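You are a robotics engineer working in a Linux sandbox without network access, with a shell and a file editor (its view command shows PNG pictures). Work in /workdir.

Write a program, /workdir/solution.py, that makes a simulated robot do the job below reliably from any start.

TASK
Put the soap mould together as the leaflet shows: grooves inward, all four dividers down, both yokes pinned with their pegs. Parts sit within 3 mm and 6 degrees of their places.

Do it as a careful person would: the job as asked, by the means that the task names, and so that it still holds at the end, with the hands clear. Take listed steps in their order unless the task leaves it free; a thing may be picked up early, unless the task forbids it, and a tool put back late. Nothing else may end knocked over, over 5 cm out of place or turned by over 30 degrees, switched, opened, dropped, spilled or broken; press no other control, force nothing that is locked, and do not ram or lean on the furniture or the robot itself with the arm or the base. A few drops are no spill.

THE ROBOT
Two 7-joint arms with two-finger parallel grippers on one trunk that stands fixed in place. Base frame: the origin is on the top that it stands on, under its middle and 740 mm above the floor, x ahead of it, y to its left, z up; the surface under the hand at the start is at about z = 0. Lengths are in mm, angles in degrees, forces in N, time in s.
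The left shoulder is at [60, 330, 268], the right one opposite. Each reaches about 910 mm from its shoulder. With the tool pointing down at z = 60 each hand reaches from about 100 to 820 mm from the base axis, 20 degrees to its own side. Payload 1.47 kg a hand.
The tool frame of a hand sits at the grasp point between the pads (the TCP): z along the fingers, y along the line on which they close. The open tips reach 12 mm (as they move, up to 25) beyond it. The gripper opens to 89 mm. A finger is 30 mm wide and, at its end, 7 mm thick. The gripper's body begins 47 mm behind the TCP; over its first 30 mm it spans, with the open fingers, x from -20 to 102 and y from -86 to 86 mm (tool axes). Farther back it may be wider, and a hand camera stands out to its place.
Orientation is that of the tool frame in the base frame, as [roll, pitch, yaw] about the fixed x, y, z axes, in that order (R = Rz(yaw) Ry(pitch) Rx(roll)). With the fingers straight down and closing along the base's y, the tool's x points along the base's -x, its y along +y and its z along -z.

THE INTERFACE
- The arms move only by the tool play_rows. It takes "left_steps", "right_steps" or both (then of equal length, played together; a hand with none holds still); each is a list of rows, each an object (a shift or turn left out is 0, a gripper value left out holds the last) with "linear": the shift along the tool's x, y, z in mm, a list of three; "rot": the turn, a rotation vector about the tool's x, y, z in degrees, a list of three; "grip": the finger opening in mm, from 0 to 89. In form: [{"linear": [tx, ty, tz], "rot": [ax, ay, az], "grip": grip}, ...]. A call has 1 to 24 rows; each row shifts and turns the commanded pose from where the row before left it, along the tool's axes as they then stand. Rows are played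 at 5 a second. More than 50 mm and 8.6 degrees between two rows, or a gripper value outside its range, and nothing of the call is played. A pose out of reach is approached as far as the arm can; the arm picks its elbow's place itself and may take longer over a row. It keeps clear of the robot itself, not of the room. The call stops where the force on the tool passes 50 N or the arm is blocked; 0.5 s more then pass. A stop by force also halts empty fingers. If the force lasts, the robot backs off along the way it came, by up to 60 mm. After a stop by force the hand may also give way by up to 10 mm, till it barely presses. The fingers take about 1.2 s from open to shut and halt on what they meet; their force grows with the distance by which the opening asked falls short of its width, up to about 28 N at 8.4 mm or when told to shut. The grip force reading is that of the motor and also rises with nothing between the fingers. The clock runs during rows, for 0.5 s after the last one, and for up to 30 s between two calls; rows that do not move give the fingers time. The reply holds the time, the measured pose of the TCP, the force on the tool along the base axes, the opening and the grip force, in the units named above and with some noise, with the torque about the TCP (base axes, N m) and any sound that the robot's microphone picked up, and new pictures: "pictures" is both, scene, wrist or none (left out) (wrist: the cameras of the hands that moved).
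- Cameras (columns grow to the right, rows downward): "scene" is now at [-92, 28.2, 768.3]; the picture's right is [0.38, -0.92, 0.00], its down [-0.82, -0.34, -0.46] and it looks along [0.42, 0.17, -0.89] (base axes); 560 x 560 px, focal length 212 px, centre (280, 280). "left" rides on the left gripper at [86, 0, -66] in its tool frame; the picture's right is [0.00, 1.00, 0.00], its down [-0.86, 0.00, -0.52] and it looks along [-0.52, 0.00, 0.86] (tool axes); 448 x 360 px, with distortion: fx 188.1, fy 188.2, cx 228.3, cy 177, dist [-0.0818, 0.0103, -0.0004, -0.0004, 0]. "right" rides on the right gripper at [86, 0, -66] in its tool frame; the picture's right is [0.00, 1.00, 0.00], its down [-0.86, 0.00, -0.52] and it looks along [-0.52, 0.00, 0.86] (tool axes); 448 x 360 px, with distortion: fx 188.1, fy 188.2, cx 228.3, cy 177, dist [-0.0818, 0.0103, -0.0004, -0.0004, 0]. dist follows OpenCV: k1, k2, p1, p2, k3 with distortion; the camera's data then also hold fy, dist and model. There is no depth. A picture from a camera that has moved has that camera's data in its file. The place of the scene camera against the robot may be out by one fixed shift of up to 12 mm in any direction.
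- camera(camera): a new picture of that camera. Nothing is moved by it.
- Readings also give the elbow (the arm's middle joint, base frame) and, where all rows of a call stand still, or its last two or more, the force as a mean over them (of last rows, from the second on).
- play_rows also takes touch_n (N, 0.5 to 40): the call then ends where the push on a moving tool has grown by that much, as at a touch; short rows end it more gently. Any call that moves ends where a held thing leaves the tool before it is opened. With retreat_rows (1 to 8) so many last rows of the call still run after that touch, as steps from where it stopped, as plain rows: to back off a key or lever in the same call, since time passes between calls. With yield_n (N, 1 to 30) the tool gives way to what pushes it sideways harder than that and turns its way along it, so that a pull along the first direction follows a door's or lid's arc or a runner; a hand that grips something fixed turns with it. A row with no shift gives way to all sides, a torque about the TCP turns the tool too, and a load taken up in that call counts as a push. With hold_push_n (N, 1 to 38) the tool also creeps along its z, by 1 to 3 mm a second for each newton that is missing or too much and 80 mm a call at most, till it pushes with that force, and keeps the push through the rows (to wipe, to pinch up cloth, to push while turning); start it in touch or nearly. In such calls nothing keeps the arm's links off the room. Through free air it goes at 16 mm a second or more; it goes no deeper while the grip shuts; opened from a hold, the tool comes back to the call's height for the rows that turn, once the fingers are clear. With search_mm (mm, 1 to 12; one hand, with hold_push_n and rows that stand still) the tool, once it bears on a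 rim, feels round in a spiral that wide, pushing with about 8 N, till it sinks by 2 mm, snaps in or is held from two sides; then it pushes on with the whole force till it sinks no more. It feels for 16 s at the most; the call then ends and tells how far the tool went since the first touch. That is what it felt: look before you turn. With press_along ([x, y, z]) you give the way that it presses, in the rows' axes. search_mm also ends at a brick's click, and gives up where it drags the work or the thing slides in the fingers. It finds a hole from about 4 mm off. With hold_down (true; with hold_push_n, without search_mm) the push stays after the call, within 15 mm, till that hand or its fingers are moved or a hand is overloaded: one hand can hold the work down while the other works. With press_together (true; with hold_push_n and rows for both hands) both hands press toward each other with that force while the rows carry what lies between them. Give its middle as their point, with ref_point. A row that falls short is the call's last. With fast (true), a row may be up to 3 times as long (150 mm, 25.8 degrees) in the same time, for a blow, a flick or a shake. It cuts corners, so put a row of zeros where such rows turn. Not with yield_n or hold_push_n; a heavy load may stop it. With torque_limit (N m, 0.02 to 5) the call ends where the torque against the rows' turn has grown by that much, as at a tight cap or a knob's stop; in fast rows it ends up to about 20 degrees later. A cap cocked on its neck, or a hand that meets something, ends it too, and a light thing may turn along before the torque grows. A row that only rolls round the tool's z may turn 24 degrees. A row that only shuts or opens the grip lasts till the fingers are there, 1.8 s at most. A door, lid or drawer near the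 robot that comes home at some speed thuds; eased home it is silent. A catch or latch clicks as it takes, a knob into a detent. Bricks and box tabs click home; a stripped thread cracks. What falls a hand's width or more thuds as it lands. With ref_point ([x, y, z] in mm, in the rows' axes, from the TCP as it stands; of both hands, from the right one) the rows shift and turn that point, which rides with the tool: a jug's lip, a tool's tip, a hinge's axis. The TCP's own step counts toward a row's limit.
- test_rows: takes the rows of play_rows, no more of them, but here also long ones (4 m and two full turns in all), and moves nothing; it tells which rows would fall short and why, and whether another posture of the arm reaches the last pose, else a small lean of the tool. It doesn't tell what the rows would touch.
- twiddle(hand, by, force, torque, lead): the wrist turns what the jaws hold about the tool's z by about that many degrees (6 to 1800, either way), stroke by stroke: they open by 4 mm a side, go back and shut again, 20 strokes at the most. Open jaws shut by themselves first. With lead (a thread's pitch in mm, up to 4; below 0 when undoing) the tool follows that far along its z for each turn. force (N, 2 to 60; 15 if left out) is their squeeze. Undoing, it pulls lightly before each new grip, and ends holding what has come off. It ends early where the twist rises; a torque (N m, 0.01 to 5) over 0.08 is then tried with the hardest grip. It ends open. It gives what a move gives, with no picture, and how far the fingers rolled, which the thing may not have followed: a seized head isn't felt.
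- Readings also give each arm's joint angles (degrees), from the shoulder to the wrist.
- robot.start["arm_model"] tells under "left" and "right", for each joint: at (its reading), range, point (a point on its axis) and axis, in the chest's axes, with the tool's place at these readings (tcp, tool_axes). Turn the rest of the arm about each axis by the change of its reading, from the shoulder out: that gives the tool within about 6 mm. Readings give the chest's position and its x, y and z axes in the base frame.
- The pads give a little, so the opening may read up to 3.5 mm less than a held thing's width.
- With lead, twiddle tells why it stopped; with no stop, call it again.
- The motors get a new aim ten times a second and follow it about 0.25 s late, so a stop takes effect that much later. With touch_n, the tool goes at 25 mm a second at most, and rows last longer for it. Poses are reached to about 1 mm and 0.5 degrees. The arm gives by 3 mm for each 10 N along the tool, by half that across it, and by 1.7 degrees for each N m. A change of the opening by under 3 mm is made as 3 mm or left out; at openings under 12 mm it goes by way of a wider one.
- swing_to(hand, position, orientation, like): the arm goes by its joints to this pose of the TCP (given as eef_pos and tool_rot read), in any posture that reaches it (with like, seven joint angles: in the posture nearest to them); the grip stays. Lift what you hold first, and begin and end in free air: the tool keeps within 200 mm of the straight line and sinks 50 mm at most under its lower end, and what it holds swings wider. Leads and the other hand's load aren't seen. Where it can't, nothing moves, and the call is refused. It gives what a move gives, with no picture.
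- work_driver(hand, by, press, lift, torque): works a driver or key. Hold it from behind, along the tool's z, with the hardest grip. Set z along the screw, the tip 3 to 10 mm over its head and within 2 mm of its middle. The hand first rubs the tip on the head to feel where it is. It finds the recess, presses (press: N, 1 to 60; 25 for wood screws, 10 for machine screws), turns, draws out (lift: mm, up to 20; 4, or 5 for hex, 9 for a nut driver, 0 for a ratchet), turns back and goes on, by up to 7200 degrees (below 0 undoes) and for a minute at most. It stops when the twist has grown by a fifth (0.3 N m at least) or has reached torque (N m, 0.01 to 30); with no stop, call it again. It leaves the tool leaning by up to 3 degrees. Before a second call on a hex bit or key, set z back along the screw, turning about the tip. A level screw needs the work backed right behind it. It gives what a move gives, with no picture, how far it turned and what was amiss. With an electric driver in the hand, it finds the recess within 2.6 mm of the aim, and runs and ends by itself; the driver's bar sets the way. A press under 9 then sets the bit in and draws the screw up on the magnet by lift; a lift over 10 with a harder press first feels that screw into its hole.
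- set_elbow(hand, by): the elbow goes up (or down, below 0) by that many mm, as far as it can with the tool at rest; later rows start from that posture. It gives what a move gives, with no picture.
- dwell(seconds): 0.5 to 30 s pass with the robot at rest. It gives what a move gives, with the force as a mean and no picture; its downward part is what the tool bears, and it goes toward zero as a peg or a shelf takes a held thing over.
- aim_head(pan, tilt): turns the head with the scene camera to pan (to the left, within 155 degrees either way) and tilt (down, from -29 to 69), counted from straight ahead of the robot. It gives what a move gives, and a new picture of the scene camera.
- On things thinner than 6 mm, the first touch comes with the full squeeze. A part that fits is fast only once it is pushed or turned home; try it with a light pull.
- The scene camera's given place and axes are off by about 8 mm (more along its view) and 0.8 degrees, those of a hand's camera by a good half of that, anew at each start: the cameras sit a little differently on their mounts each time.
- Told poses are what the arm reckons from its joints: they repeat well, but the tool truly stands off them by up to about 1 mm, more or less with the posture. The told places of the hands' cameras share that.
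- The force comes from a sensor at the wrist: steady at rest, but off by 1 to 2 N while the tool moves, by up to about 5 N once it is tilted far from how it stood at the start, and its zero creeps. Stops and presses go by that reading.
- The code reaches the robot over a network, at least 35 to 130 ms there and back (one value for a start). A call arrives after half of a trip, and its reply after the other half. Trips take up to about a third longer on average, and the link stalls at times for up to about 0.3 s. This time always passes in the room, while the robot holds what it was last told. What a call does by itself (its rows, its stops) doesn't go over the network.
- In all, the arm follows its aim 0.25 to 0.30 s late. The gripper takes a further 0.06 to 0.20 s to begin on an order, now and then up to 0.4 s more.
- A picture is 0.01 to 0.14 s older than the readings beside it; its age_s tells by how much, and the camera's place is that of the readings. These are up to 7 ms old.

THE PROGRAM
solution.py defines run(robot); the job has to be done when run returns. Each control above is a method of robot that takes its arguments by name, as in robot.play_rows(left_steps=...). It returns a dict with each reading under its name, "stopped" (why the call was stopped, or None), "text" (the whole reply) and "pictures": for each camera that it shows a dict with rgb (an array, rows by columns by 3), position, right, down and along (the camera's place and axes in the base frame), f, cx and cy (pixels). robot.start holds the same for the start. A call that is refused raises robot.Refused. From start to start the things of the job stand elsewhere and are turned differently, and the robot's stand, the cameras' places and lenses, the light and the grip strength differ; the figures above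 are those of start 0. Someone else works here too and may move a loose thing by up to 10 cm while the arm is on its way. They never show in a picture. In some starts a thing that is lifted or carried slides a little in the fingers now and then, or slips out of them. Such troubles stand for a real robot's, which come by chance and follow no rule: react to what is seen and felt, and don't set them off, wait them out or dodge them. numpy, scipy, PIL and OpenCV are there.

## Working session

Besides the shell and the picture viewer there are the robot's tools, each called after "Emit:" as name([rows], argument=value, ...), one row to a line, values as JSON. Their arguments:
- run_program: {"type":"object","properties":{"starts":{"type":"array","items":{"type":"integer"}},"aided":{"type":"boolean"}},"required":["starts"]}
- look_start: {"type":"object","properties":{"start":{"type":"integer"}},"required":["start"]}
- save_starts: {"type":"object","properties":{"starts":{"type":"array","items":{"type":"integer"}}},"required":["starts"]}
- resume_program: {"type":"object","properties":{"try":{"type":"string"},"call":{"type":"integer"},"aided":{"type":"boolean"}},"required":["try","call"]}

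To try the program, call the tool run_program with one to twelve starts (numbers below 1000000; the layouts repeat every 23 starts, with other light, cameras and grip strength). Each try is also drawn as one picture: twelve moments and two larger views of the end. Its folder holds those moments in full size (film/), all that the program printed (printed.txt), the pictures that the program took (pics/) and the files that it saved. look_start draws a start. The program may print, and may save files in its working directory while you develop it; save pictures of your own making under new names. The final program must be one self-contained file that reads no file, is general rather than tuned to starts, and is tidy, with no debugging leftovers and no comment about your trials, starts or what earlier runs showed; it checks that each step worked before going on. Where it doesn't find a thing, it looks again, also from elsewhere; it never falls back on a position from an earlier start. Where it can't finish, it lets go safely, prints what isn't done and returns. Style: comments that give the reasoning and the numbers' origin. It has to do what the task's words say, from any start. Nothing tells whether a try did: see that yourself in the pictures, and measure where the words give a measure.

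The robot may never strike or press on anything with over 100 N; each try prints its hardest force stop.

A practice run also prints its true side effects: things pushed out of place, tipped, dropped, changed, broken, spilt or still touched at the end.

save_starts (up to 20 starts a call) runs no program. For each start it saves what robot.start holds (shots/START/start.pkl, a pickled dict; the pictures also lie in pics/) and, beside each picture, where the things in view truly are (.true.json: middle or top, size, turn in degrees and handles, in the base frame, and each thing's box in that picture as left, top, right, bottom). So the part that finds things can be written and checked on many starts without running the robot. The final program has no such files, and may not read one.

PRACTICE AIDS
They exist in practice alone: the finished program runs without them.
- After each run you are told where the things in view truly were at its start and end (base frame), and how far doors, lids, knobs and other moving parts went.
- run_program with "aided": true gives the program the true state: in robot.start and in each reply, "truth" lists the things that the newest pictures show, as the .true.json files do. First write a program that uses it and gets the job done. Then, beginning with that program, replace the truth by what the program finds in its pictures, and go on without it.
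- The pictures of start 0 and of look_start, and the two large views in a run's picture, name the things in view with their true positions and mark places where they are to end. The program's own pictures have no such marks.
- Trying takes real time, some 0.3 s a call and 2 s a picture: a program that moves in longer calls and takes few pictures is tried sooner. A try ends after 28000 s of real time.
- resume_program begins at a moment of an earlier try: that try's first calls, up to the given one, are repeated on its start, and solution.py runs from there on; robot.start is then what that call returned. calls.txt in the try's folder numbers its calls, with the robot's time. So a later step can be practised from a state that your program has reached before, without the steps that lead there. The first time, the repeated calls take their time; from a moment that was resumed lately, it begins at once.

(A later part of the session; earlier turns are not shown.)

```bash
cd /workdir; cat src/30_fit.py src/35_find.py
```

```text
# ---------------------------------------------------------------- pictures
class Camera:
    """What has been learnt about how a camera truly sits on its mount."""

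    def __init__(self):
        self.error = np.zeros(6)                # shift and turn, in the camera's own axes
        self.table_hue = np.zeros(2)


class View:
    """A picture, the pose it was taken from, and the hand in it."""

    def __init__(self, picture, camera, hand, opening=89.0):
        self.camera, self.hand, self.opening = camera, hand, opening
        self.rgb = picture['rgb'].astype(np.float32)
        axes = np.array([picture[k] for k in ('right', 'down', 'along')], float).T
        self.told = pose(picture['position'], turn_of(axes))
        self.tool = self.told @ inv(HAND_CAMERA)
        self.focal = np.array([picture['f'], picture['fy']])
        self.centre = np.array([picture['cx'], picture['cy']]) - 0.5   # told from the pixels' corner
        self.dist = picture['dist']
        self.slack = np.zeros(6)                # how far the arm stood off its told pose

    @property
    def eye(self):
        error = self.camera.error + self.slack
        return self.told @ pose(error[:3], error[3:])

    @property
    def true_tool(self):
        return self.eye @ inv(HAND_CAMERA @ pose(self.camera.error[:3], self.camera.error[3:]))

    def as_told(self, T):
        """What the arm's readings would be with the tool truly at a pose near this one."""
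        return self.tool @ inv(self.true_tool) @ T

    def pixels(self, q):
        """Where points, given in the camera's axes, show in the picture."""
        k1, k2, p1, p2 = self.dist[:4]
        depth = np.maximum(q[..., 2], 1e-3)
        x, y = np.clip(q[..., 0] / depth, -4, 4), np.clip(q[..., 1] / depth, -4, 4)
        r2 = x * x + y * y
        d = 1 + k1 * r2 + k2 * r2 * r2
        u = x * d + 2 * p1 * x * y + p2 * (r2 + 2 * x * x)
        v = y * d + 2 * p2 * x * y + p1 * (r2 + 2 * y * y)
        return np.stack([u, v], -1) * self.focal + self.centre

    def project(self, points):
        return self.pixels(apply(inv(self.eye), points))

    def inside(self, uv, margin=3):
        h, w = self.rgb.shape[:2]
        return ((uv > margin) & (uv < (w - 1 - margin, h - 1 - margin))).all(-1)

    def shows(self, points):
        """The points' pixels, and which of them are in the picture and not behind the hand."""
        q = apply(inv(self.eye), points)
        uv = self.pixels(q)
        ok = self.inside(uv) & (q[..., 2] > 15)
        return uv, ok & (sample(self.hand_mask, uv) == 0)

    def outline(self, T, boxes, grow):
        """The pixels that the boxes cover."""
        mask = np.zeros(self.rgb.shape[:2], np.uint8)
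        blend = np.linspace(0, 1, 7)[:, None, None, None]
        for b in boxes:
            q = apply(inv(self.eye) @ T, corners(b))
            q = (q[:, None] * blend + q * (1 - blend)).reshape(-1, 3)
            q = q[q[:, 2] > 0.4 * norm(q[:, :2])]
            if len(q) > 2:
                cv2.fillConvexPoly(mask, cv2.convexHull(np.rint(self.pixels(q)).astype(np.int32)), 255)
        return cv2.dilate(mask, np.ones((2 * grow + 1, 2 * grow + 1), np.uint8))

    def hand_mask(self):
        return self.outline(self.tool, gripper_boxes(self.opening), 4)

    def hue(self):
        """Red against green and green against blue, which shade leaves much the same."""
        log = np.log(cv2.GaussianBlur(self.rgb, (0, 0), 1.0) + 3)
        return log[..., :2] - log[..., 1:]

    def colours(self):
        """How much each pixel looks like each material, judged against the table's hue."""
        a, b = np.moveaxis(self.hue - self.camera.table_hue, -1, 0).astype(np.float32)
        red = ramp(a - 0.42 * b, 0.04, 0.10)
        return {'red': red,
                'ochre': ramp(a, 0.05, 0.11) * ramp(b, 0.06, 0.16) * (1 - red),
                'green': ramp(-a, 0.10, 0.18) * ramp(b - a, 0.0, 0.08),
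                'blue': ramp(-b, 0.36, 0.48),
                'table': ramp(np.abs(a - 0.3 * b), 0.06, 0.03) * ramp(np.abs(b - 0.05), 0.2, 0.13)}

    def blockers(self):
        fat = gripper_boxes(self.opening) + np.array([[-1.2], [1.2]])
        return [(self.tool, fat)]


def ramp(value, zero, one):
    return np.clip((value - zero) / (one - zero), 0, 1)


def sample(image, uv):
    flat = uv.reshape(-1, 2).astype(np.float32)
    count = len(flat)
    flat = np.pad(flat, ((0, 1024 - count % 1024), (0, 0))).reshape(-1, 1024, 2)
    out = cv2.remap(image, flat, None, cv2.INTER_LINEAR, borderMode=cv2.BORDER_REPLICATE)
    return out.reshape(-1, *image.shape[2:])[:count].reshape(*uv.shape[:-1], *image.shape[2:])


def hidden(eye, points, blockers):
    """Which points lie behind one of the boxes, as seen from the eye."""
    out = np.zeros(len(points), bool)
    for T, boxes in blockers:
        back = inv(T)
        start = apply(back, eye)
        ray = (apply(back, points) - start)[:, None] + 1e-9
        # The boxes are shrunk a little so that they do not hide their own edges.
        t0, t1 = (boxes[:, 0] + 0.05 - start) / ray, (boxes[:, 1] - 0.05 - start) / ray
        enter, leave = np.minimum(t0, t1).max(-1), np.maximum(t0, t1).min(-1)
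        out |= ((enter < leave) & (enter < 1) & (enter > 0)).any(-1)
    return out


# ---------------------------------------------------------------- fitting shapes to pictures
class Body:
    """A thing with a pose: on the table (no parent), on another body, or in a hand.

    In a hand, its parent is the pose in the tool frame at which it was grasped.
    """

    def __init__(self, shape, T, sigma, parent=None):
        self.shape = shape
        self.put(T, sigma, parent)

    def put(self, T, sigma, parent=None):
        """Expect it at T, to within sigma (three shifts, three turns), in its parent's axes."""
        self.T, self.expected, self.sigma, self.parent = T, T, np.array(sigma, float), parent

    def frame(self, view=None):
        if self.parent is None:
            return np.eye(4)
        return view.true_tool @ self.parent if self.held else self.parent.world(view)

    def world(self, view=None):
        return self.frame(view) @ self.T

    @property
    def held(self):
        return isinstance(self.parent, np.ndarray)

    @property
    def in_hand(self):
        return self.parent @ self.T

    @property
    def root(self):
        return self.parent.root if isinstance(self.parent, Body) else self


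class Edges:
    """Points on a body's edges that a view shows, and where the picture has those edges."""

    def __init__(self, view, body, blockers, step=7.0):
        self.view, self.body = view, body
        T = body.world(view)
        to_camera = inv(view.eye) @ T
        ends = body.shape.edges_from(inv(to_camera)[:3, 3])
        lengths = norm(ends[:, 1] - ends[:, 0])
        # Cut the edges into pieces of about `step` pixels at their nearest.
        nearest = np.maximum(norm(apply(to_camera, ends.mean(1))) - lengths / 4, 50)
        counts = np.ceil(lengths * view.focal[0] / nearest / step).astype(int)
        edge = np.repeat(np.arange(len(ends)), counts)
        along = np.concatenate([(np.arange(n) + 0.5) / n for n in counts])
        run = (ends[:, 1] - ends[:, 0])[edge]
        points = ends[edge, 0] + run * along[:, None]
        piece = run / counts[edge, None]
        uv = view.pixels(apply(to_camera, points))
        span = (view.pixels(apply(to_camera, points + piece / 2)) - uv) * 2
        keep = view.inside(uv) & (apply(to_camera, points)[:, 2] > 15) & (norm(span) > 0.8)
        keep[keep] = ~hidden(view.eye[:3, 3], apply(T, points[keep]), blockers)
        self.points, self.uv, self.span, self.edge = points[keep], uv[keep], span[keep], edge[keep]
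        self.along = along[keep]
        self.length = norm(self.span)
        self.normal = self.span[:, ::-1] * (1, -1) / self.length[:, None]

    def gaps(self, others):
        """Pixels from each point to the next edge beside it."""
        uv, normal, length = (np.concatenate([getattr(e, k) for e in others])
                              for k in ('uv', 'normal', 'length'))
        own = np.concatenate([e.edge if e is self else -np.ones(len(e.edge)) for e in others])
        tangent = self.span / self.length[:, None]
        across = np.abs(self.normal @ uv.T - (self.normal * self.uv).sum(1)[:, None])
        along = np.abs(tangent @ uv.T - (tangent * self.uv).sum(1)[:, None])
        beside = ((along < length / 2 + 0.2) & (np.abs(self.normal @ normal.T) > 0.8)
                  & (self.edge[:, None] != own))
        return np.where(beside, across, 99).min(1, initial=99)

    def measure(self, reach, others):
        """Look up to `reach` pixels to both sides for the clearest change of colour."""
        steps = np.arange(-2 * reach - 3, 2 * reach + 3.5) / 2
        uv = (self.uv[:, None, None] + self.normal[:, None, None] * steps[:, None, None]
              + self.span[:, None, None] * np.linspace(-0.35, 0.35, 5)[:, None])
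        profile = sample(self.view.rgb, uv).mean(2)
        level = profile.mean((1, 2))[:, None] + 25
        change = profile[:, 3:] + profile[:, 2:-1] - profile[:, 1:-2] - profile[:, :-3]
        steps = steps[:-3] + 0.75
        # Shadows change the brightness only, so a change of hue counts for more.
        hue = profile.mean(1, keepdims=True) + 1
        hue /= norm(hue)[..., None]
        bright = (change * hue).sum(-1)
        strength = np.sqrt(bright ** 2 + 4 * norm(change - bright[..., None] * hue) ** 2) / level
        mid = strength[:, 1:-1]
        peaks = np.where((mid >= strength[:, :-2]) & (mid >= strength[:, 2:]), mid, 0)
        rank = np.minimum(peaks, 0.4 + peaks / 10) * np.exp(-(steps[1:-1] / reach) ** 2)
        rows, best = np.arange(len(rank)), rank.argmax(1)
        a, b, c = (strength[rows, best + k] for k in range(3))
        self.found = steps[best + 1] + np.clip((a - c) / (a - 2 * b + c - 1e-9), -1, 1) / 4
        self.peaks, self.strength = peaks, peaks[rows, best]
        # Edges under 3 pixels apart blur into each other; faint ones drown in the grain.
        self.apart = np.clip((self.gaps(others) - 1.5) / 2, 0.03, 1)
        self.weight = (self.apart * np.clip(self.length / 6, 0, 1)
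                       * np.clip((self.strength - 0.08) / 0.3, 0, 1))

    def residual(self):
        q = apply(inv(self.view.eye) @ self.body.world(self.view), self.points)
        return ((self.view.pixels(q) - self.uv) * self.normal).sum(1) - self.found, q


def trace(view, bodies, scenery, reach):
    blockers = view.blockers() + [(b.world(view), b.shape.boxes) for b in {*bodies, *scenery}]
    traces = [e for e in (Edges(view, b, blockers) for b in bodies) if len(e.uv)]
    for e in traces:
        e.measure(reach, traces)
    return traces


def fit(views, shown, scenery=(), reaches=(4, 3, 2, 2), calibrate=False, only=None):
    """Move the bodies till their edges lie on the pictures' edges (robust Gauss-Newton).

    With `calibrate` the cameras' mounts are fitted too; with `only`, nothing moves but that body
    and what it carries. Returns the edges as last measured.
    """
    bodies = [only] if only else shown
    cameras = list({v.camera: 0 for v in views}) if calibrate else []
    loose = [] if only else views
    sigma = np.concatenate([b.sigma for b in bodies] + [CAMERA_MOUNT for _ in cameras]
                           + [ARM_SLACK for _ in loose])
    slots = {key: 6 * k + np.arange(6) for k, key in enumerate([*bodies, *cameras, *loose])}
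    traces = []
    for reach in reaches:
        traces = [e for view in views for e in trace(view, shown, scenery, reach)]
        for cut in (1.5 * reach, reach, 0.6 * reach):
            state = np.concatenate([offset(b.T, b.expected) for b in bodies]
                                   + [c.error for c in cameras] + [v.slack for v in loose])
            H, g = np.diag(sigma ** -2.0), state / sigma ** 2
            for e in traces:
                r, q = e.residual()
                columns, J = jacobian(e, q, slots)
                w = e.weight * np.clip(1 - (r / cut) ** 2, 0, 1) ** 2 / EDGE_NOISE ** 2
                H[np.ix_(columns, columns)] += J.T @ (J * w[:, None])
                g[columns] += J.T @ (r * w)
            step = -np.linalg.solve(H, g)
            for b in bodies:
                b.T = moved(b.T, step[slots[b]])
            for c in cameras:
                c.error = c.error + step[slots[c]]
            for v in loose:
                v.slack = v.slack + step[slots[v]]
    spread = np.sqrt(np.diag(np.linalg.inv(H)))
    for key in [*bodies, *cameras]:
        key.spread = spread[slots[key]]
    return traces


def jacobian(e, q, slots):
    """How the edge points' residuals change with the unknowns that they depend on."""
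    view = e.view
    here = view.pixels(q)
    slope = np.stack([((view.pixels(q + d) - here) * e.normal).sum(1) / 0.01
                      for d in np.eye(3) * 0.01], 1)
    blocks, body, eye = {}, e.body, inv(view.eye)
    while isinstance(body, Body):
        frame = eye @ body.frame(view)
        arm = q - apply(frame, body.T[:3, 3])
        blocks[body] = np.c_[slope @ frame[:3, :3], np.radians(np.cross(arm, slope)) @ frame[:3, :3]]
        body = body.parent
    blocks[view.camera] = -np.c_[slope, np.radians(np.cross(q, slope))]
    if body is None:
        blocks[view] = blocks[view.camera]
    keys = [k for k in blocks if k in slots]
    return np.concatenate([slots[k] for k in keys]), np.hstack([blocks[k] for k in keys])


def leverage(traces, body):
    """The body's three loosest ways, how they move each edge point, and the say that each point has.

    Long edges tell nothing of how far along them a thing lies, so the few short ones count for more.
    """
    ways = np.argsort(body.sigma)[3:]
    J = np.concatenate([jacobian(e, e.residual()[1], {body: np.arange(6)})[1][:, ways] for e in traces])
    weight = np.concatenate([e.apart * np.minimum(e.length, 6) for e in traces])
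    # A way that moves less than some 30 pixels of edge by 3 pixels is left to the expectation.
    known = J.T @ (J * weight[:, None]) + np.diag(270 / body.sigma[ways] ** 2)
    return ways, J, weight * (J @ np.linalg.inv(known) * J).sum(1) / 6 + weight / (2 * weight.sum() + 20)


def sweep(views, body, shown, scenery, reach=14):
    """Try a grid of poses in the body's three loosest ways, and leave it where most edges match.

    The fine fit only finds the nearest edge, which may be the wrong one of several side by side.
    """
    traces = [e for view in views for e in trace(view, shown, scenery, reach)]
    if not traces:
        return
    ways, J, say = leverage(traces, body)
    peaks = np.concatenate([ramp(e.peaks, 0.08, 0.4) for e in traces])
    peaks = np.pad(cv2.dilate(peaks, np.ones((1, 3), np.uint8)), ((0, 0), (1, 1)))
    peaks = cv2.GaussianBlur(peaks, (5, 1), 0.8)
    rows = np.searchsorted(np.cumsum(say), (np.arange(400) + 0.5) / 400 * say.sum())
    # About one pixel from step to step, out to one and a half sigma.
    spans = 1.5 * body.sigma[ways]
    counts = np.clip(spans * np.percentile(np.abs(J[rows]), 90, axis=0), 1, 12).astype(int)
    steps = np.array(list(itertools.product(*(np.linspace(-s, s, 2 * n + 1) for s, n in zip(spans, counts)))))
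    columns = np.clip(np.rint(2 * steps @ J[rows].T + (peaks.shape[1] - 1) / 2), 0, peaks.shape[1] - 1)
    score = peaks[rows, columns.astype(int)].mean(1)
    step = np.zeros(6)
    step[ways] = steps[np.argmax(score - 0.03 * norm(steps / spans))]
    body.T = moved(body.T, step)


def hits(e):
    """From 0 to 1 for each point: whether the picture has an edge right there."""
    return ramp(e.strength, 0.08, 0.25) * ramp(np.abs(e.residual()[0]), 1.0, 0.5)


def agreement(traces):
    """The share of the edges' length along which the pictures do have an edge."""
    weights = [e.apart * np.minimum(e.length, 6) for e in traces]
    return sum(w @ hits(e) for w, e in zip(weights, traces)) / (sum(w.sum() for w in weights) + 10)


def track(views, body, shown, scenery, jumps=(0, -1.5, 1.5, -3, 3)):
    """Fit a body where it is expected, and from so many sigmas off, where it has to match clearly better."""
    best, start, way = (-1, body.T), body.T, np.diag(body.sigma)[body.sigma.argmax()]
    for jump in (None, *jumps):
        if jump is not None:
            body.T = moved(start, jump * way)
            sweep(views, body, shown, scenery)
        traces = fit(views, shown, scenery, (3, 2), only=body)
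        match = leverage(traces, body)[2] @ np.concatenate([hits(e) for e in traces]) if traces else 0.0
        if match > best[0] + 0.04:
            best = match, body.T
    match, body.T = best
    return match


# ---------------------------------------------------------------- finding things
ON_TABLE = (8, 8, 0.1, 0.03, 0.03, 8)           # a thing that rests there can only slide and turn
IN_HOLDER = (0.5, 0.5, 0.1, 0.7, 0.1, 0.5)
CELL = 3.0                                      # mm; a little more than a survey picture's pixel


def first_calibration(views):
    """Place a camera roughly by its own open fingers, and learn the table's hue in it."""
    camera = views[0].camera
    grey = cv2.GaussianBlur(np.mean([v.rgb for v in views], (0, 3)), (0, 0), 1.0)
    half, tip, t = views[0].opening / 2, tip_reach(views[0].opening), np.linspace(0.15, 0.85, 6)[:, None]
    # The finger's edges that stand against the background, each with the way into the finger.
    rims = [((15, half + 1, tip), (15, half + 7, tip), (-1, 0, -1)),
            ((15, half, tip), (-15, half, tip), (0, 1, -1)),
            ((-15, half, tip), (-15, half, tip - 30), (1, 1, 0)),
            ((15, half + 7, tip), (15, half + 7, tip - 15), (-1, -1, 0))]
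    pairs = np.array([[(a + t * np.subtract(b, a) + k * np.array(inward)) * (1, s, 1)
                       for a, b, inward in rims for s in (1, -1)] for k in (0.8, -0.8)])
    q = apply(inv(HAND_CAMERA), pairs.reshape(2, -1, 3))
    across = np.arange(-14, 14.1)
    shifts = np.array(list(itertools.product(across, across, 2 * across)))
    inner, outer = (sample(np.log(grey + 5), views[0].pixels(side - shifts[:, None])) for side in q)
    # The true fingers are a little rounder than these rims, which the constant makes up for.
    camera.error[:3] = shifts[np.minimum(outer - inner, 0.6).mean(1).argmax()] + (0.3, 0.8, -2.8)
    # Between the arms and before the leaflet, most of what shows is bare table.
    spots = np.array(list(itertools.product(range(130, 480, 10), range(-370, 500, 10), [0])))
    camera.table_hue = np.median(np.concatenate(
        [sample(v.hue, uv[ok]) for v in views for uv, ok in [v.shows(spots)]]), 0)


def lattice(low, high, cell):
    return np.stack(np.meshgrid(*(np.arange(a, b, cell) for a, b in zip(low, high)), indexing='ij'), -1)


def at_height(xy, height):
    return np.concatenate([xy, np.full_like(xy[..., :1], height)], -1)


class Room:
    """The table's extent, and where on it stand big things that are no part of the kit."""
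    LOW, HIGH, CELL = np.array([-200.0, -1200.0]), np.array([1000.0, 1400.0]), 6.0

    def __init__(self, views, known=()):
        xy = lattice(self.LOW, self.HIGH, self.CELL)
        points = at_height(xy, 0)
        bare = np.zeros(xy.shape[:2], bool)
        for view in views:
            uv, ok = view.shows(points)
            wood = cv2.erode(cv2.medianBlur(view.colours['table'], 5), np.ones((3, 3), np.uint8))
            bare |= ok & (sample(wood, uv) > 0.5) & (norm(points - view.eye[:3, 3]) < 800)
        # Specks of the table's colour turn up elsewhere too; the table is the one wide patch.
        wide = ndimage.binary_opening(bare, iterations=5)
        patches = ndimage.label(ndimage.binary_dilation(wide, iterations=7))[0] * wide
        table = patches == np.bincount(patches[wide]).argmax()
        self.low, self.high = xy[table].min(0), xy[table].max(0)
        self.wall = self.high[1] + 30           # it runs along the table's left edge
        free = table | (bare & ndimage.binary_dilation(table, iterations=5))
        for body in known:
            local = apply(inv(body.world()), points)
            free |= (np.abs(local[..., :2]) < body.shape.size[:2] / 2 + 10).all(-1)
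        # What is left on the far half, and is over 120 mm across, is the leaflet or the pot.
        cores = (ndimage.distance_transform_edt(~free) * self.CELL > 60) & (xy[..., 0] > 450)
        taken = ~free & (ndimage.distance_transform_edt(~cores) * self.CELL < 85) & (xy[..., 1] > self.low[1])
        space = ndimage.distance_transform_edt(~taken) - ndimage.distance_transform_edt(taken)
        self.space = (space * self.CELL).astype(np.float32)

    def space_at(self, xy):
        """The distance from points on the table to the nearest such thing; below zero within one."""
        return sample(self.space, ((xy - self.LOW) / self.CELL)[..., ::-1])

    def distance(self, points):
        """From points in the air. The pot is 130 mm high; the leaflet, 265, leans back by a half."""
        z = points[:, 2]
        xy = points[:, :2] - np.outer(np.where(z > 140, 0.45 * z, 0), (1, 0))
        return np.maximum(self.space_at(xy), z - 270)


class Chart:
    """The table, or a square of it, on which the pictures are laid over one another."""

    def __init__(self, views, room, middle=(0, 0), half=np.inf):
        self.views, self.room = views, room
        self.xy = lattice(np.maximum(room.low, np.subtract(middle, half)),
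                          np.minimum(room.high, np.add(middle, half)), CELL)
        self.allowed = room.space_at(self.xy) > -5

    def share(self, colour, heights, known):
        """How much each cell has that colour at all these heights, leaving out what known things cover."""
        points = np.array([at_height(self.xy, h) for h in heights])
        total, weight = np.zeros((2, *points.shape[:3]), np.float32)
        for view in self.views:
            uv, ok = view.shows(points)
            covered = np.zeros(view.rgb.shape[:2], np.uint8)
            for body in known:
                covered |= view.outline(body.world(view), body.shape.boxes, 2)
            # The floor is red too, so rays that pass the table's edge tell nothing.
            eye = view.eye[:3, 3]
            ends = (eye + (points - eye) * eye[2] / (eye[2] - points[..., 2:]))[..., :2]
            ok &= ((ends > self.room.low + 12) & (ends < self.room.high - 12)).all(-1)
            w = (ok & (sample(covered, uv) == 0)) * (400 / norm(points - eye)) ** 2
            total += w * sample(view.colours[colour], uv)
            weight += w
        return (total / (weight + 0.05)).min(0)

    def candidates(self, shape, rest, known, count):
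        """The likeliest poses for a shape lying as in `rest`: its colour inside, another around."""
        extent = apply(rest, corners(shape.bounds))
        half, middle = np.ptp(extent, axis=0)[:2] / 2, extent.mean(0)
        # Only a cell right under the thing has its colour at both the foot and the top of its bulk.
        bulk = apply(rest, max(shape.boxes, key=lambda b: np.prod(b[1] - b[0])))[:, 2]
        share = self.share(shape.colour, np.interp((0.15, 0.85), (0, 1), bulk), known)
        span = CELL * int((norm(half) + 30) / CELL)
        grid = lattice((-span, -span), (span + 1, span + 1), CELL)
        yaws = np.arange(0, 180, np.clip(300 / half.max(), 2, 30))
        scores = []
        for yaw in yaws:
            beyond = (np.abs(grid @ spin(z=yaw)[:2, :2]) - half).max(-1)
            inside, around = ramp(beyond, 1, -2), ramp(np.abs(beyond - 9), 9, 6)
            kernel = inside / inside.sum() - around / around.sum()
            scores.append(cv2.filter2D(share, -1, kernel.astype(np.float32), borderType=cv2.BORDER_CONSTANT))
        best, turn = np.max(scores, 0) * self.allowed, np.argmax(scores, 0)
        for _ in range(count):
            if best.max() < 0.1:
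                return
            cell = np.unravel_index(best.argmax(), best.shape)
            for half_turn in (0, 180):
                yield pose((*self.xy[cell], 0), (0, 0, yaws[turn[cell]] + half_turn)) @ shift(*-middle[:2]) @ rest
            best[norm(self.xy - self.xy[cell]) < max(20, half.max() / 2)] = 0


def likeness(views, body, scenery):
    """How much the pictures have the body's colour where they should show it."""
    grid = np.array(list(itertools.product((0.15, 0.5, 0.85), repeat=3)))
    boxes = body.shape.boxes
    points = (boxes[:, :1] + grid * (boxes[:, 1:] - boxes[:, :1])).reshape(-1, 3)
    volume = np.repeat(np.prod(boxes[:, 1] - boxes[:, 0], 1), len(grid))
    hit = total = 0.0
    for view in views:
        world = apply(body.world(view), points)
        uv, ok = view.shows(world)
        ok &= ~hidden(view.eye[:3, 3], world, [(b.world(view), b.shape.boxes) for b in scenery if b is not body])
        weight = ok * volume / volume.sum() * (400 / norm(world - view.eye[:3, 3])) ** 2
        hit += (weight * sample(view.colours[body.shape.colour], uv)).sum()
        total += weight.sum()
    return hit / (total + 0.02)


def family(body, bodies):
    """A body and all that rests on it."""
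    return [body] + [b for b in bodies if b.root is body and b is not body]


def settle(views, body, bodies):
    """Fit one body with what it carries, and say from 0 to 1 how well the pictures match it."""
    sweep(views, body, family(body, bodies), bodies)
    traces = fit(views, family(body, bodies), bodies, (3, 2), only=body)
    return agreement(traces) * np.sqrt(likeness(views, body, bodies))


def search(chart, body, bodies, count=3):
    """Try the body where it was and at the likeliest places; leave it at the best, and return that match."""
    others = [b for b in bodies if b.root is not body]
    best = 0.0, body.T
    for T in [body.T, *(T for rest in body.shape.rests for T in chart.candidates(body.shape, rest, others, count))]:
        body.put(T, ON_TABLE)
        best = max(best, (settle(chart.views, body, bodies), body.T), key=lambda b: b[0])
    body.put(best[1], ON_TABLE)
    return best[0]
```

```bash
cd /workdir; cat src/40_arm.py src/50_bench.py
```

```text
# ---------------------------------------------------------------- the arms
CARRY_HEIGHT = 215.0    # of the TCP: a held part then clears the finished mould, 110 high, by 25 mm


class Trouble(Exception):
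    """A step did not work out; the text says how."""


def upright(at, heading):
    """The tool pointing down at a point, its camera looking along the heading."""
    return pose(at, (0, 0, heading)) @ spin(y=180)


class Arm:
    def __init__(self, robot, name, readings):
        self.robot, self.name, self.readings = robot, name, readings
        self.side = 1 if name == 'left' else -1
        model = readings['arm_model'][name]
        self.points = np.array(model['point']) + readings['chest position']
        self.axes, self.zero, self.limits = (np.array(model[k]) for k in ('axis', 'at', 'range'))
        self.tool = pose(np.add(model['tcp'], readings['chest position']),
                         turn_of(np.transpose(model['tool_axes'])))
        self.shoulder = self.points[1]
        self.camera = Camera()
        self.aim = self.pose                    # rows add up from the commanded pose
        self.load = None                        # the body in the fingers
        self.berths = []                        # postures to wait in while the other arm works

    @property
    def pose(self):
        T = pose(self.readings[self.name + '_eef_pos'])
        T[:3, :3] = Rotation.from_euler('xyz', self.readings[self.name + '_tool_rot'], True).as_matrix()
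        return T

    @property
    def force(self):
        return np.array(self.readings[self.name + '_ft_force'])

    @property
    def opening(self):
        return self.readings[self.name + '_gripper_width']

    @property
    def joints(self):
        return np.array(self.readings[self.name + '_joint angles'])

    def chain(self, joints):
        """The tool's pose, and the joints' points and axes, at these joint angles."""
        T, points, axes = np.eye(4), [], []
        for point, axis, change in zip(self.points, self.axes, joints - self.zero):
            points.append(apply(T, point))
            axes.append(T[:3, :3] @ axis)
            link = pose(turn=axis * change)
            link[:3, 3] = point - link[:3, :3] @ point
            T = T @ link
        return T @ self.tool, np.array(points), np.array(axes)

    def posture(self, T):
        """Joint angles for a pose with the elbow straight up; None if it is out of reach."""
        # Start from the triangle of upper arm and forearm, as if the tool pointed straight down.
        x, y, z = apply(T, (0, 0, -WRIST[1])) - self.shoulder
        azimuth = np.degrees(np.arctan2(y, x))
        wrist = np.array([np.hypot(x, y) - WRIST[0], z])
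        a, b = norm(UPPER_ARM), norm(FOREARM)
        d = np.clip(norm(wrist), 100, a + b - 10)
        lean = lambda v: np.degrees(np.arctan2(*v))
        opposite = lambda p, q, r: np.degrees(np.arccos((p * p + q * q - r * r) / (2 * p * q)))
        j2 = lean(wrist) - opposite(a, d, b) - lean(UPPER_ARM)
        j4 = 180 - opposite(a, b, d) + lean(UPPER_ARM) - lean(FOREARM)
        j7 = self.side * wrap(yaw_of(T) - azimuth)
        joints = np.array([-self.side * azimuth, j2, 0, j4, 0, 180 - j2 - j4, j7])
        # Newton's method does the rest; a degree counts as much as 5 mm.
        scale = np.repeat((1, 5), 3)
        for _ in range(15):
            here, points, axes = self.chain(joints)
            error = offset(T, here) * scale
            if norm(error) < 0.5:
                joints = wrap(joints)
                # The arm is straight with the fourth joint at 23 degrees, and steers badly near that.
                return joints if self.leeway(joints).min() > 1 and joints[3] > 40 else None
            J = (np.c_[np.radians(np.cross(axes, here[:3, 3] - points)), axes] * scale).T
            J[:, 2] = 0
            step = J.T @ np.linalg.solve(J @ J.T + 0.01 * np.eye(6), error)
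            joints = joints + step * min(1, 30 / np.abs(step).max())
        return None

    def leeway(self, joints):
        return np.minimum(joints - self.limits[:, 0], self.limits[:, 1] - joints)

    def limbs(self, joints):
        """Wrist, forearm, upper arm and the shoulder's housing as balls: centres and radii."""
        tool, points, axes = self.chain(joints)
        knots = [apply(tool, (0, 0, -170)), apply(tool, (0, 0, -WRIST[1])), points[5], points[3], points[1]]
        steps = np.r_[0, 0.5, 1, 1.5, np.linspace(2, 4, 13)]
        centres = np.transpose([np.interp(steps, range(5), k) for k in np.transpose(knots)])
        housing = points[1] - self.side * 60 * axes[1] + np.outer((0, 0.3), points[3] - points[1])
        return np.r_[centres, housing], np.r_[np.interp(steps, range(5), (45, 48, 55, 72, 72)), 73, 73]

    def over(self, T):
        """The posture for a pose lifted to the carrying height, and drawn in if it is then out of reach."""
        inward = np.r_[self.shoulder[:2] - T[:2, 3], 0]
        lifted = shift(z=max(0, CARRY_HEIGHT - T[2, 3])) @ T
        postures = (self.posture(shift(*inward * share) @ lifted) for share in (0, 0.04, 0.08, 0.12, 0.16))
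        return next((joints for joints in postures if joints is not None), None)

    def note(self, reply):
        self.readings.update(reply)
        if reply['stopped'] or norm(offset(self.pose, self.aim)) > 6:
            self.aim = self.pose
            return reply['stopped'] or 'it fell short of its aim'
        return None

    def swing(self, joints):
        """Go to a posture by the joints, which also undoes any drift of the elbow and of the aim."""
        T = self.chain(joints)[0]
        angles = Rotation.from_matrix(T[:3, :3]).as_euler('xyz', True)
        try:
            reply = self.robot.swing_to(hand=self.name, position=T[:3, 3].tolist(),
                                        orientation=angles.tolist(), like=joints.tolist())
        except self.robot.Refused as refused:
            log('REFUSED', self.name, self.joints, joints, refused)  #DBG
            # A swing wants more room than rows do; 2.5 degrees of a joint make a row of 40 mm at most.
            way = np.linspace(self.joints, joints, int(np.abs(joints - self.joints).max() / 2.5) + 2)
            return self.follow([self.chain(j)[0] for j in way[1:]], 45)
        self.aim = T
        return self.note(reply)

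    def go(self, way, goal=None):
        """Rise straight to the first posture, swing through the others, and come down straight to the goal."""
        top = self.chain(way[0])[0]
        stopped = norm(offset(top, self.aim)) > 3 and self.move(top)
        for a, b in zip(way, way[1:]):
            # A swing keeps near its chord, so a wide one is made in pieces.
            for joints in np.linspace(a, b, int(np.abs(b - a)[:6].max() / 70) + 2)[1:]:
                stopped = stopped or self.swing(joints)
        if not stopped and goal is not None and norm(offset(goal, self.aim)) > 0.1:
            stopped = self.move(goal, 20)
        if stopped:
            raise Trouble(f'the {self.name} arm was stopped on its way: {stopped}')

    def play(self, poses, grip=None, **options):
        """Play one row for each pose. Returns why the call was stopped, if it was."""
        for first in range(0, len(poses), 24):
            rows = []
            for T in poses[first:first + 24]:
                step = inv(self.aim) @ T
                rows.append({'linear': step[:3, 3].tolist(), 'rot': turn_of(step).tolist()})
                self.aim = T
            if grip is not None:
                rows[0]['grip'] = float(grip)
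            stopped = self.note(self.robot.play_rows(**{self.name + '_steps': rows}, **options))
            if stopped:
                return stopped
        return None

    def follow(self, stops, step=30.0, turn=6.0, **options):
        """Go straight from pose to pose, in rows of at most this many mm and degrees."""
        poses = []
        for start, end in zip([self.aim, *stops], stops):
            way = offset(end, start)
            count = max(1, int(np.ceil(max(norm(way[:3]) / step, norm(way[3:]) / turn))))
            poses += [moved(start, way * k / count) for k in range(1, count + 1)]
        return self.play(poses, **options)

    def move(self, T, step=30.0, **options):
        return self.follow([T], step, **options)

    def lift(self, by, step=30.0, **options):
        return self.move(shift(z=by) @ self.aim, step, **options)

    def grip(self, opening):
        self.note(self.robot.play_rows(**{self.name + '_steps': [{'grip': float(opening)}]}))

    def look(self):
        picture = self.robot.camera(camera=self.name)['pictures'][self.name]
        return View(picture, self.camera, self.name, self.opening)


# ---------------------------------------------------------------- getting about
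MATCH = 0.42            # true things match their pictures by 0.5 to 0.9, look-alikes by less than 0.35
SURVEY_HEIGHT = 340.0   # clear of the leaflet, and low enough for a peg to cover several pixels
LEEWAY = np.array([40, 35, 0, 35, 15, 25, 60])   # how far a detour may take each joint
CHANCE = np.random.default_rng(0)
HOVER = 70.0            # the TCP over its grasp for a close look: the thing is then mid-picture


def connect(start, end, limits, free):
    """A way between two postures, in straight pieces that are all `free` (two random trees that meet)."""
    if free(start, end):
        return [start, end]
    low = np.maximum(np.minimum(start, end) - LEEWAY, limits[:, 0] + 3)
    high = np.minimum(np.maximum(start, end) + LEEWAY, limits[:, 1] - 3)
    trees = [[start]], [[end]]                  # each node is the way to it from its tree's root
    for turn in range(600):
        goal, tips = CHANCE.uniform(low, high), {}
        for side in (turn % 2, 1 - turn % 2):
            tip = min(trees[side], key=lambda way: norm(way[-1] - goal))
            for joints in np.linspace(tip[-1], goal, int(norm(goal - tip[-1]) / 15) + 2)[1:]:
                if not free(tip[-1], joints):
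                    break
                tip = tip + [joints]
                trees[side].append(tip)
            tips[side], goal = tip, tip[-1]
        if norm(tips[0][-1] - tips[1][-1]) < 1e-6:
            way, rest = [start], tips[0][1:] + tips[1][-2::-1]
            while rest:
                skip = next((k for k in range(len(rest) - 1, 0, -1) if free(way[-1], rest[k])), 0)
                way, rest = way + [rest[skip]], rest[skip + 1:]
            return way
    return None


class Bench:
    """What is known of the table, and safe ways for the arms over it."""

    def __init__(self, robot):
        readings = dict(robot.start)
        self.arms = [Arm(robot, name, readings) for name in ('left', 'right')]
        self.bodies, self.room = [], None

    def other(self, arm):
        return self.arms[arm is self.arms[0]]

    @property
    def resting(self):
        """All the bodies that are not in a hand."""
        return [b for b in self.bodies if not b.held]

    def gaps(self, arm, joints, opening, load=None, without=None, berths=None):
        """How near a posture comes to the table, furniture, other arm, wall, posts, own arm and each thing.

        The other arm counts as standing in the best of the given berths, or else as it stands.
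        """
        hand, points, radii = self.bulk(arm, joints, opening, load)
        other = self.other(arm)

        def post(xy, radius, height):
            return np.maximum(norm(points[:, :2] - xy) - radius, points[:, 2] - height) - radii

        # The posts' radii hold the margin that the robot itself keeps from them. An arm's upper part
        # stands on its own post, so only hand and wrist count against that.
        gaps = [hand[:, 2], self.room.distance(points) - radii,
                np.max([self.gap_to(other, berth, points, radii) for berth in berths or [other.joints]]),
                self.room.wall - points[:, 1] - radii, post((0, 0), 40, 800),
                post(other.shoulder[:2], 70, 300), post(arm.shoulder[:2], 70, 300)[:len(hand) + 3],
                cdist(hand, points[-8:]) - radii[-8:]]
        gaps += [box_distance(apply(inv(b.world()), hand), b.shape.hull) for b in self.resting if b is not without]
        return np.array([g.min() for g in gaps])

    @staticmethod
    def bulk(arm, joints, opening, load=None):
        """Points on the hand and its load; then these and the limbs together, as balls."""
        tool = arm.chain(joints)[0]
        hand = apply(tool, hand_skin(round(opening)))
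        if load:
            hand = np.r_[hand, apply(tool @ load.in_hand, skin(load.shape.bounds))]
        centres, radii = arm.limbs(joints)
        return hand, np.r_[hand, centres], np.r_[np.zeros(len(hand)), radii]

    @staticmethod
    def gap_to(arm, joints, points, radii):
        centres, sizes = arm.limbs(joints)
        hand = apply(arm.chain(joints)[0], [(0, 0, -20), (20, 0, -100)])
        centres, sizes = np.r_[centres, hand], np.r_[sizes, 140 if arm.load else 90, 90]
        return (cdist(points, centres) - sizes - radii[:, None]).min()

    def strain(self, arm, T, opening, without=None, above=HOVER):
        """How awkward it is to come down to a pose; infinite where the hand can't."""
        total = 0.0
        for joints in (arm.posture(shift(z=z) @ T) for z in (0, above)):
            if joints is None:
                return np.inf
            table, furniture, *others = self.gaps(arm, joints, opening, None, without, self.other(arm).berths)
            # The furniture's outline is drawn generously, so the hand may overlap it a little.
            if furniture < -45 or min(table, *others) < 0 or arm.leeway(joints)[6] < 6:
                return np.inf
            total += (np.exp(-furniture / 20) + np.exp(-np.array([table, *others]) / 12).sum()
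                      + np.exp(-arm.leeway(joints) / 8).sum() + np.exp((40 - joints[3]) / 15))
        return total

    def route(self, arm, goal, berth):
        """Postures from over the hand to over a goal, with the other arm in that berth; None if there is no way."""
        ends = [arm.over(T) for T in (arm.aim, goal)]
        if any(joints is None for joints in ends):
            return None
        gaps = lambda joints: self.gaps(arm, joints, arm.opening, arm.load, berths=[berth])
        # The way passes over all that may stand on the table, but need be no freer than its ends are.
        need = np.minimum(np.minimum(*map(gaps, ends)) - 2, [100] + [25] * (len(gaps(ends[0])) - 1))
        between = lambda a, b: np.linspace(a, b, int(np.abs(b - a).max() / 5) + 2)[1:]
        return connect(*ends, arm.limits, lambda a, b: all((gaps(q) >= need).all() for q in between(a, b)))

    def travel(self, arm, goal, later=()):
        """Take the hand to a pose in free air, with the other arm out of its way there and at later poses."""
        other, postures = self.other(arm), [arm.posture(T) for T in (goal, *later)]
        if any(p is None for p in postures):
            raise Trouble(f'the {arm.name} arm does not reach there')
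        bulks = [self.bulk(arm, joints, arm.opening)[1:] for joints in postures]
        there = lambda berth: np.abs(other.joints - berth).max() < 5
        room = lambda berth: min(70, *(self.gap_to(other, berth, *bulk) for bulk in bulks))
        for berth in sorted(other.berths, key=lambda b: -room(b) - 25 * there(b))[:3]:
            way = room(berth) > -25 and self.route(arm, goal, berth)
            aside = way and not there(berth) and self.route(other, other.chain(berth)[0], arm.joints)
            if aside:
                other.go(aside)
            if way and (aside or there(berth)):
                return arm.go(way, goal)
        log('NOWAY', arm.name, arm.joints, other.joints, postures[0], np.array([room(b) for b in other.berths]))  #DBG
        raise Trouble(f'the {arm.name} arm has no free way')

    def choose_berths(self):
        """An arm waits upright or leaning away, best as far round to its own side as the wall allows."""
        for arm in self.arms:
            arm.berths = []
            for radius, height, count in ((430, 400, 3), (570, 340, 2)):
                found = []
                for azimuth in arm.side * np.arange(80, -21, -10):
                    at = apply(spin(z=azimuth), (radius, 0, 0)) + (*arm.shoulder[:2], height)
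                    joints = arm.posture(upright(at, azimuth + 180))
                    _, points, radii = self.bulk(arm, joints, 89)
                    if (self.room.wall - points[:, 1] - radii).min() > 30:
                        found.append(joints)
                arm.berths += found[::3][:count]

    def look_at(self, xy, earlier=(), height=SURVEY_HEIGHT):
        """A picture of a spot on the table, from a side other than those of the earlier views."""
        options = []
        for arm, heading, back in itertools.product(self.arms, range(0, 360, 30), (0.25, 0.6)):
            ahead = apply(spin(z=heading), (1, 0, 0))
            T = upright(np.r_[xy, height] - ahead * back * height, heading)
            joints = arm.posture(T)
            if not arm.load and joints is not None and self.gaps(arm, joints, 89, berths=self.other(arm).berths[:1]).min() > 25:
                eye = (T @ HAND_CAMERA)[:3, 3]
                seen = sum(np.exp(-norm(eye - v.eye[:3, 3]) / 150) for v in earlier)
                options.append((seen + back + np.exp(-arm.leeway(joints)[6] / 20), arm, T))
        for _, arm, T in sorted(options, key=lambda o: o[0])[:5]:
            with contextlib.suppress(Trouble):
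                self.travel(arm, T)
                if arm.opening < 85:
                    arm.grip(89)
                return [arm.look()]
        return []

    def first_views(self):
        """Four pictures with each hand, from poses that are safe wherever the wall is."""
        views = []
        for arm in self.arms:
            arm.lift(SURVEY_HEIGHT - arm.aim[2, 3], grip=89)
        spots = ((440, 380, 180), (440, 110, 180), (330, 140, 90), (340, 330, -90))
        postures = {arm: [arm.posture(upright((x, arm.side * y, SURVEY_HEIGHT), arm.side * heading))
                          for x, y, heading in spots] for arm in self.arms}
        for arm in self.arms:
            arm.swing(postures[arm][0])
        for arm in self.arms:
            own = [arm.look()]
            for joints in postures[arm][1:]:
                arm.swing(joints)
                own.append(arm.look())
            first_calibration(own)
            views += own
        return views

    def find(self, body, views, middle=(0, 0), half=np.inf):
        """Find a body in the views, taking more of them from other sides till it shows."""
        low, high = np.maximum(self.room.low, np.subtract(middle, half)), np.minimum(self.room.high, np.add(middle, half))
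        spots = [middle] * 2 if half < np.inf else [(x, y) for y in np.linspace(low[1] + 200, high[1] - 200, 4) for x in (150, 380)]
        for attempt in range(6):
            match = search(Chart(views, self.room, middle, half), body, self.resting) if views else 0
            log('find', body.shape.name, float(match), body.T[:3, 3], yaw_of(body.T))  #DBG
            if match > MATCH:
                return
            # A poor match is often the right thing half hidden, so that gets a closer look first.
            hunch = match > MATCH / 3 and attempt % 2 == 0
            for xy in [body.T[:2, 3]] * 2 if hunch else spots:
                views += self.look_at(xy, views, 260 if hunch else SURVEY_HEIGHT)
        if half == np.inf:
            raise Trouble(f'the {body.shape.name} is not to be found')
        self.find(body, views)
```

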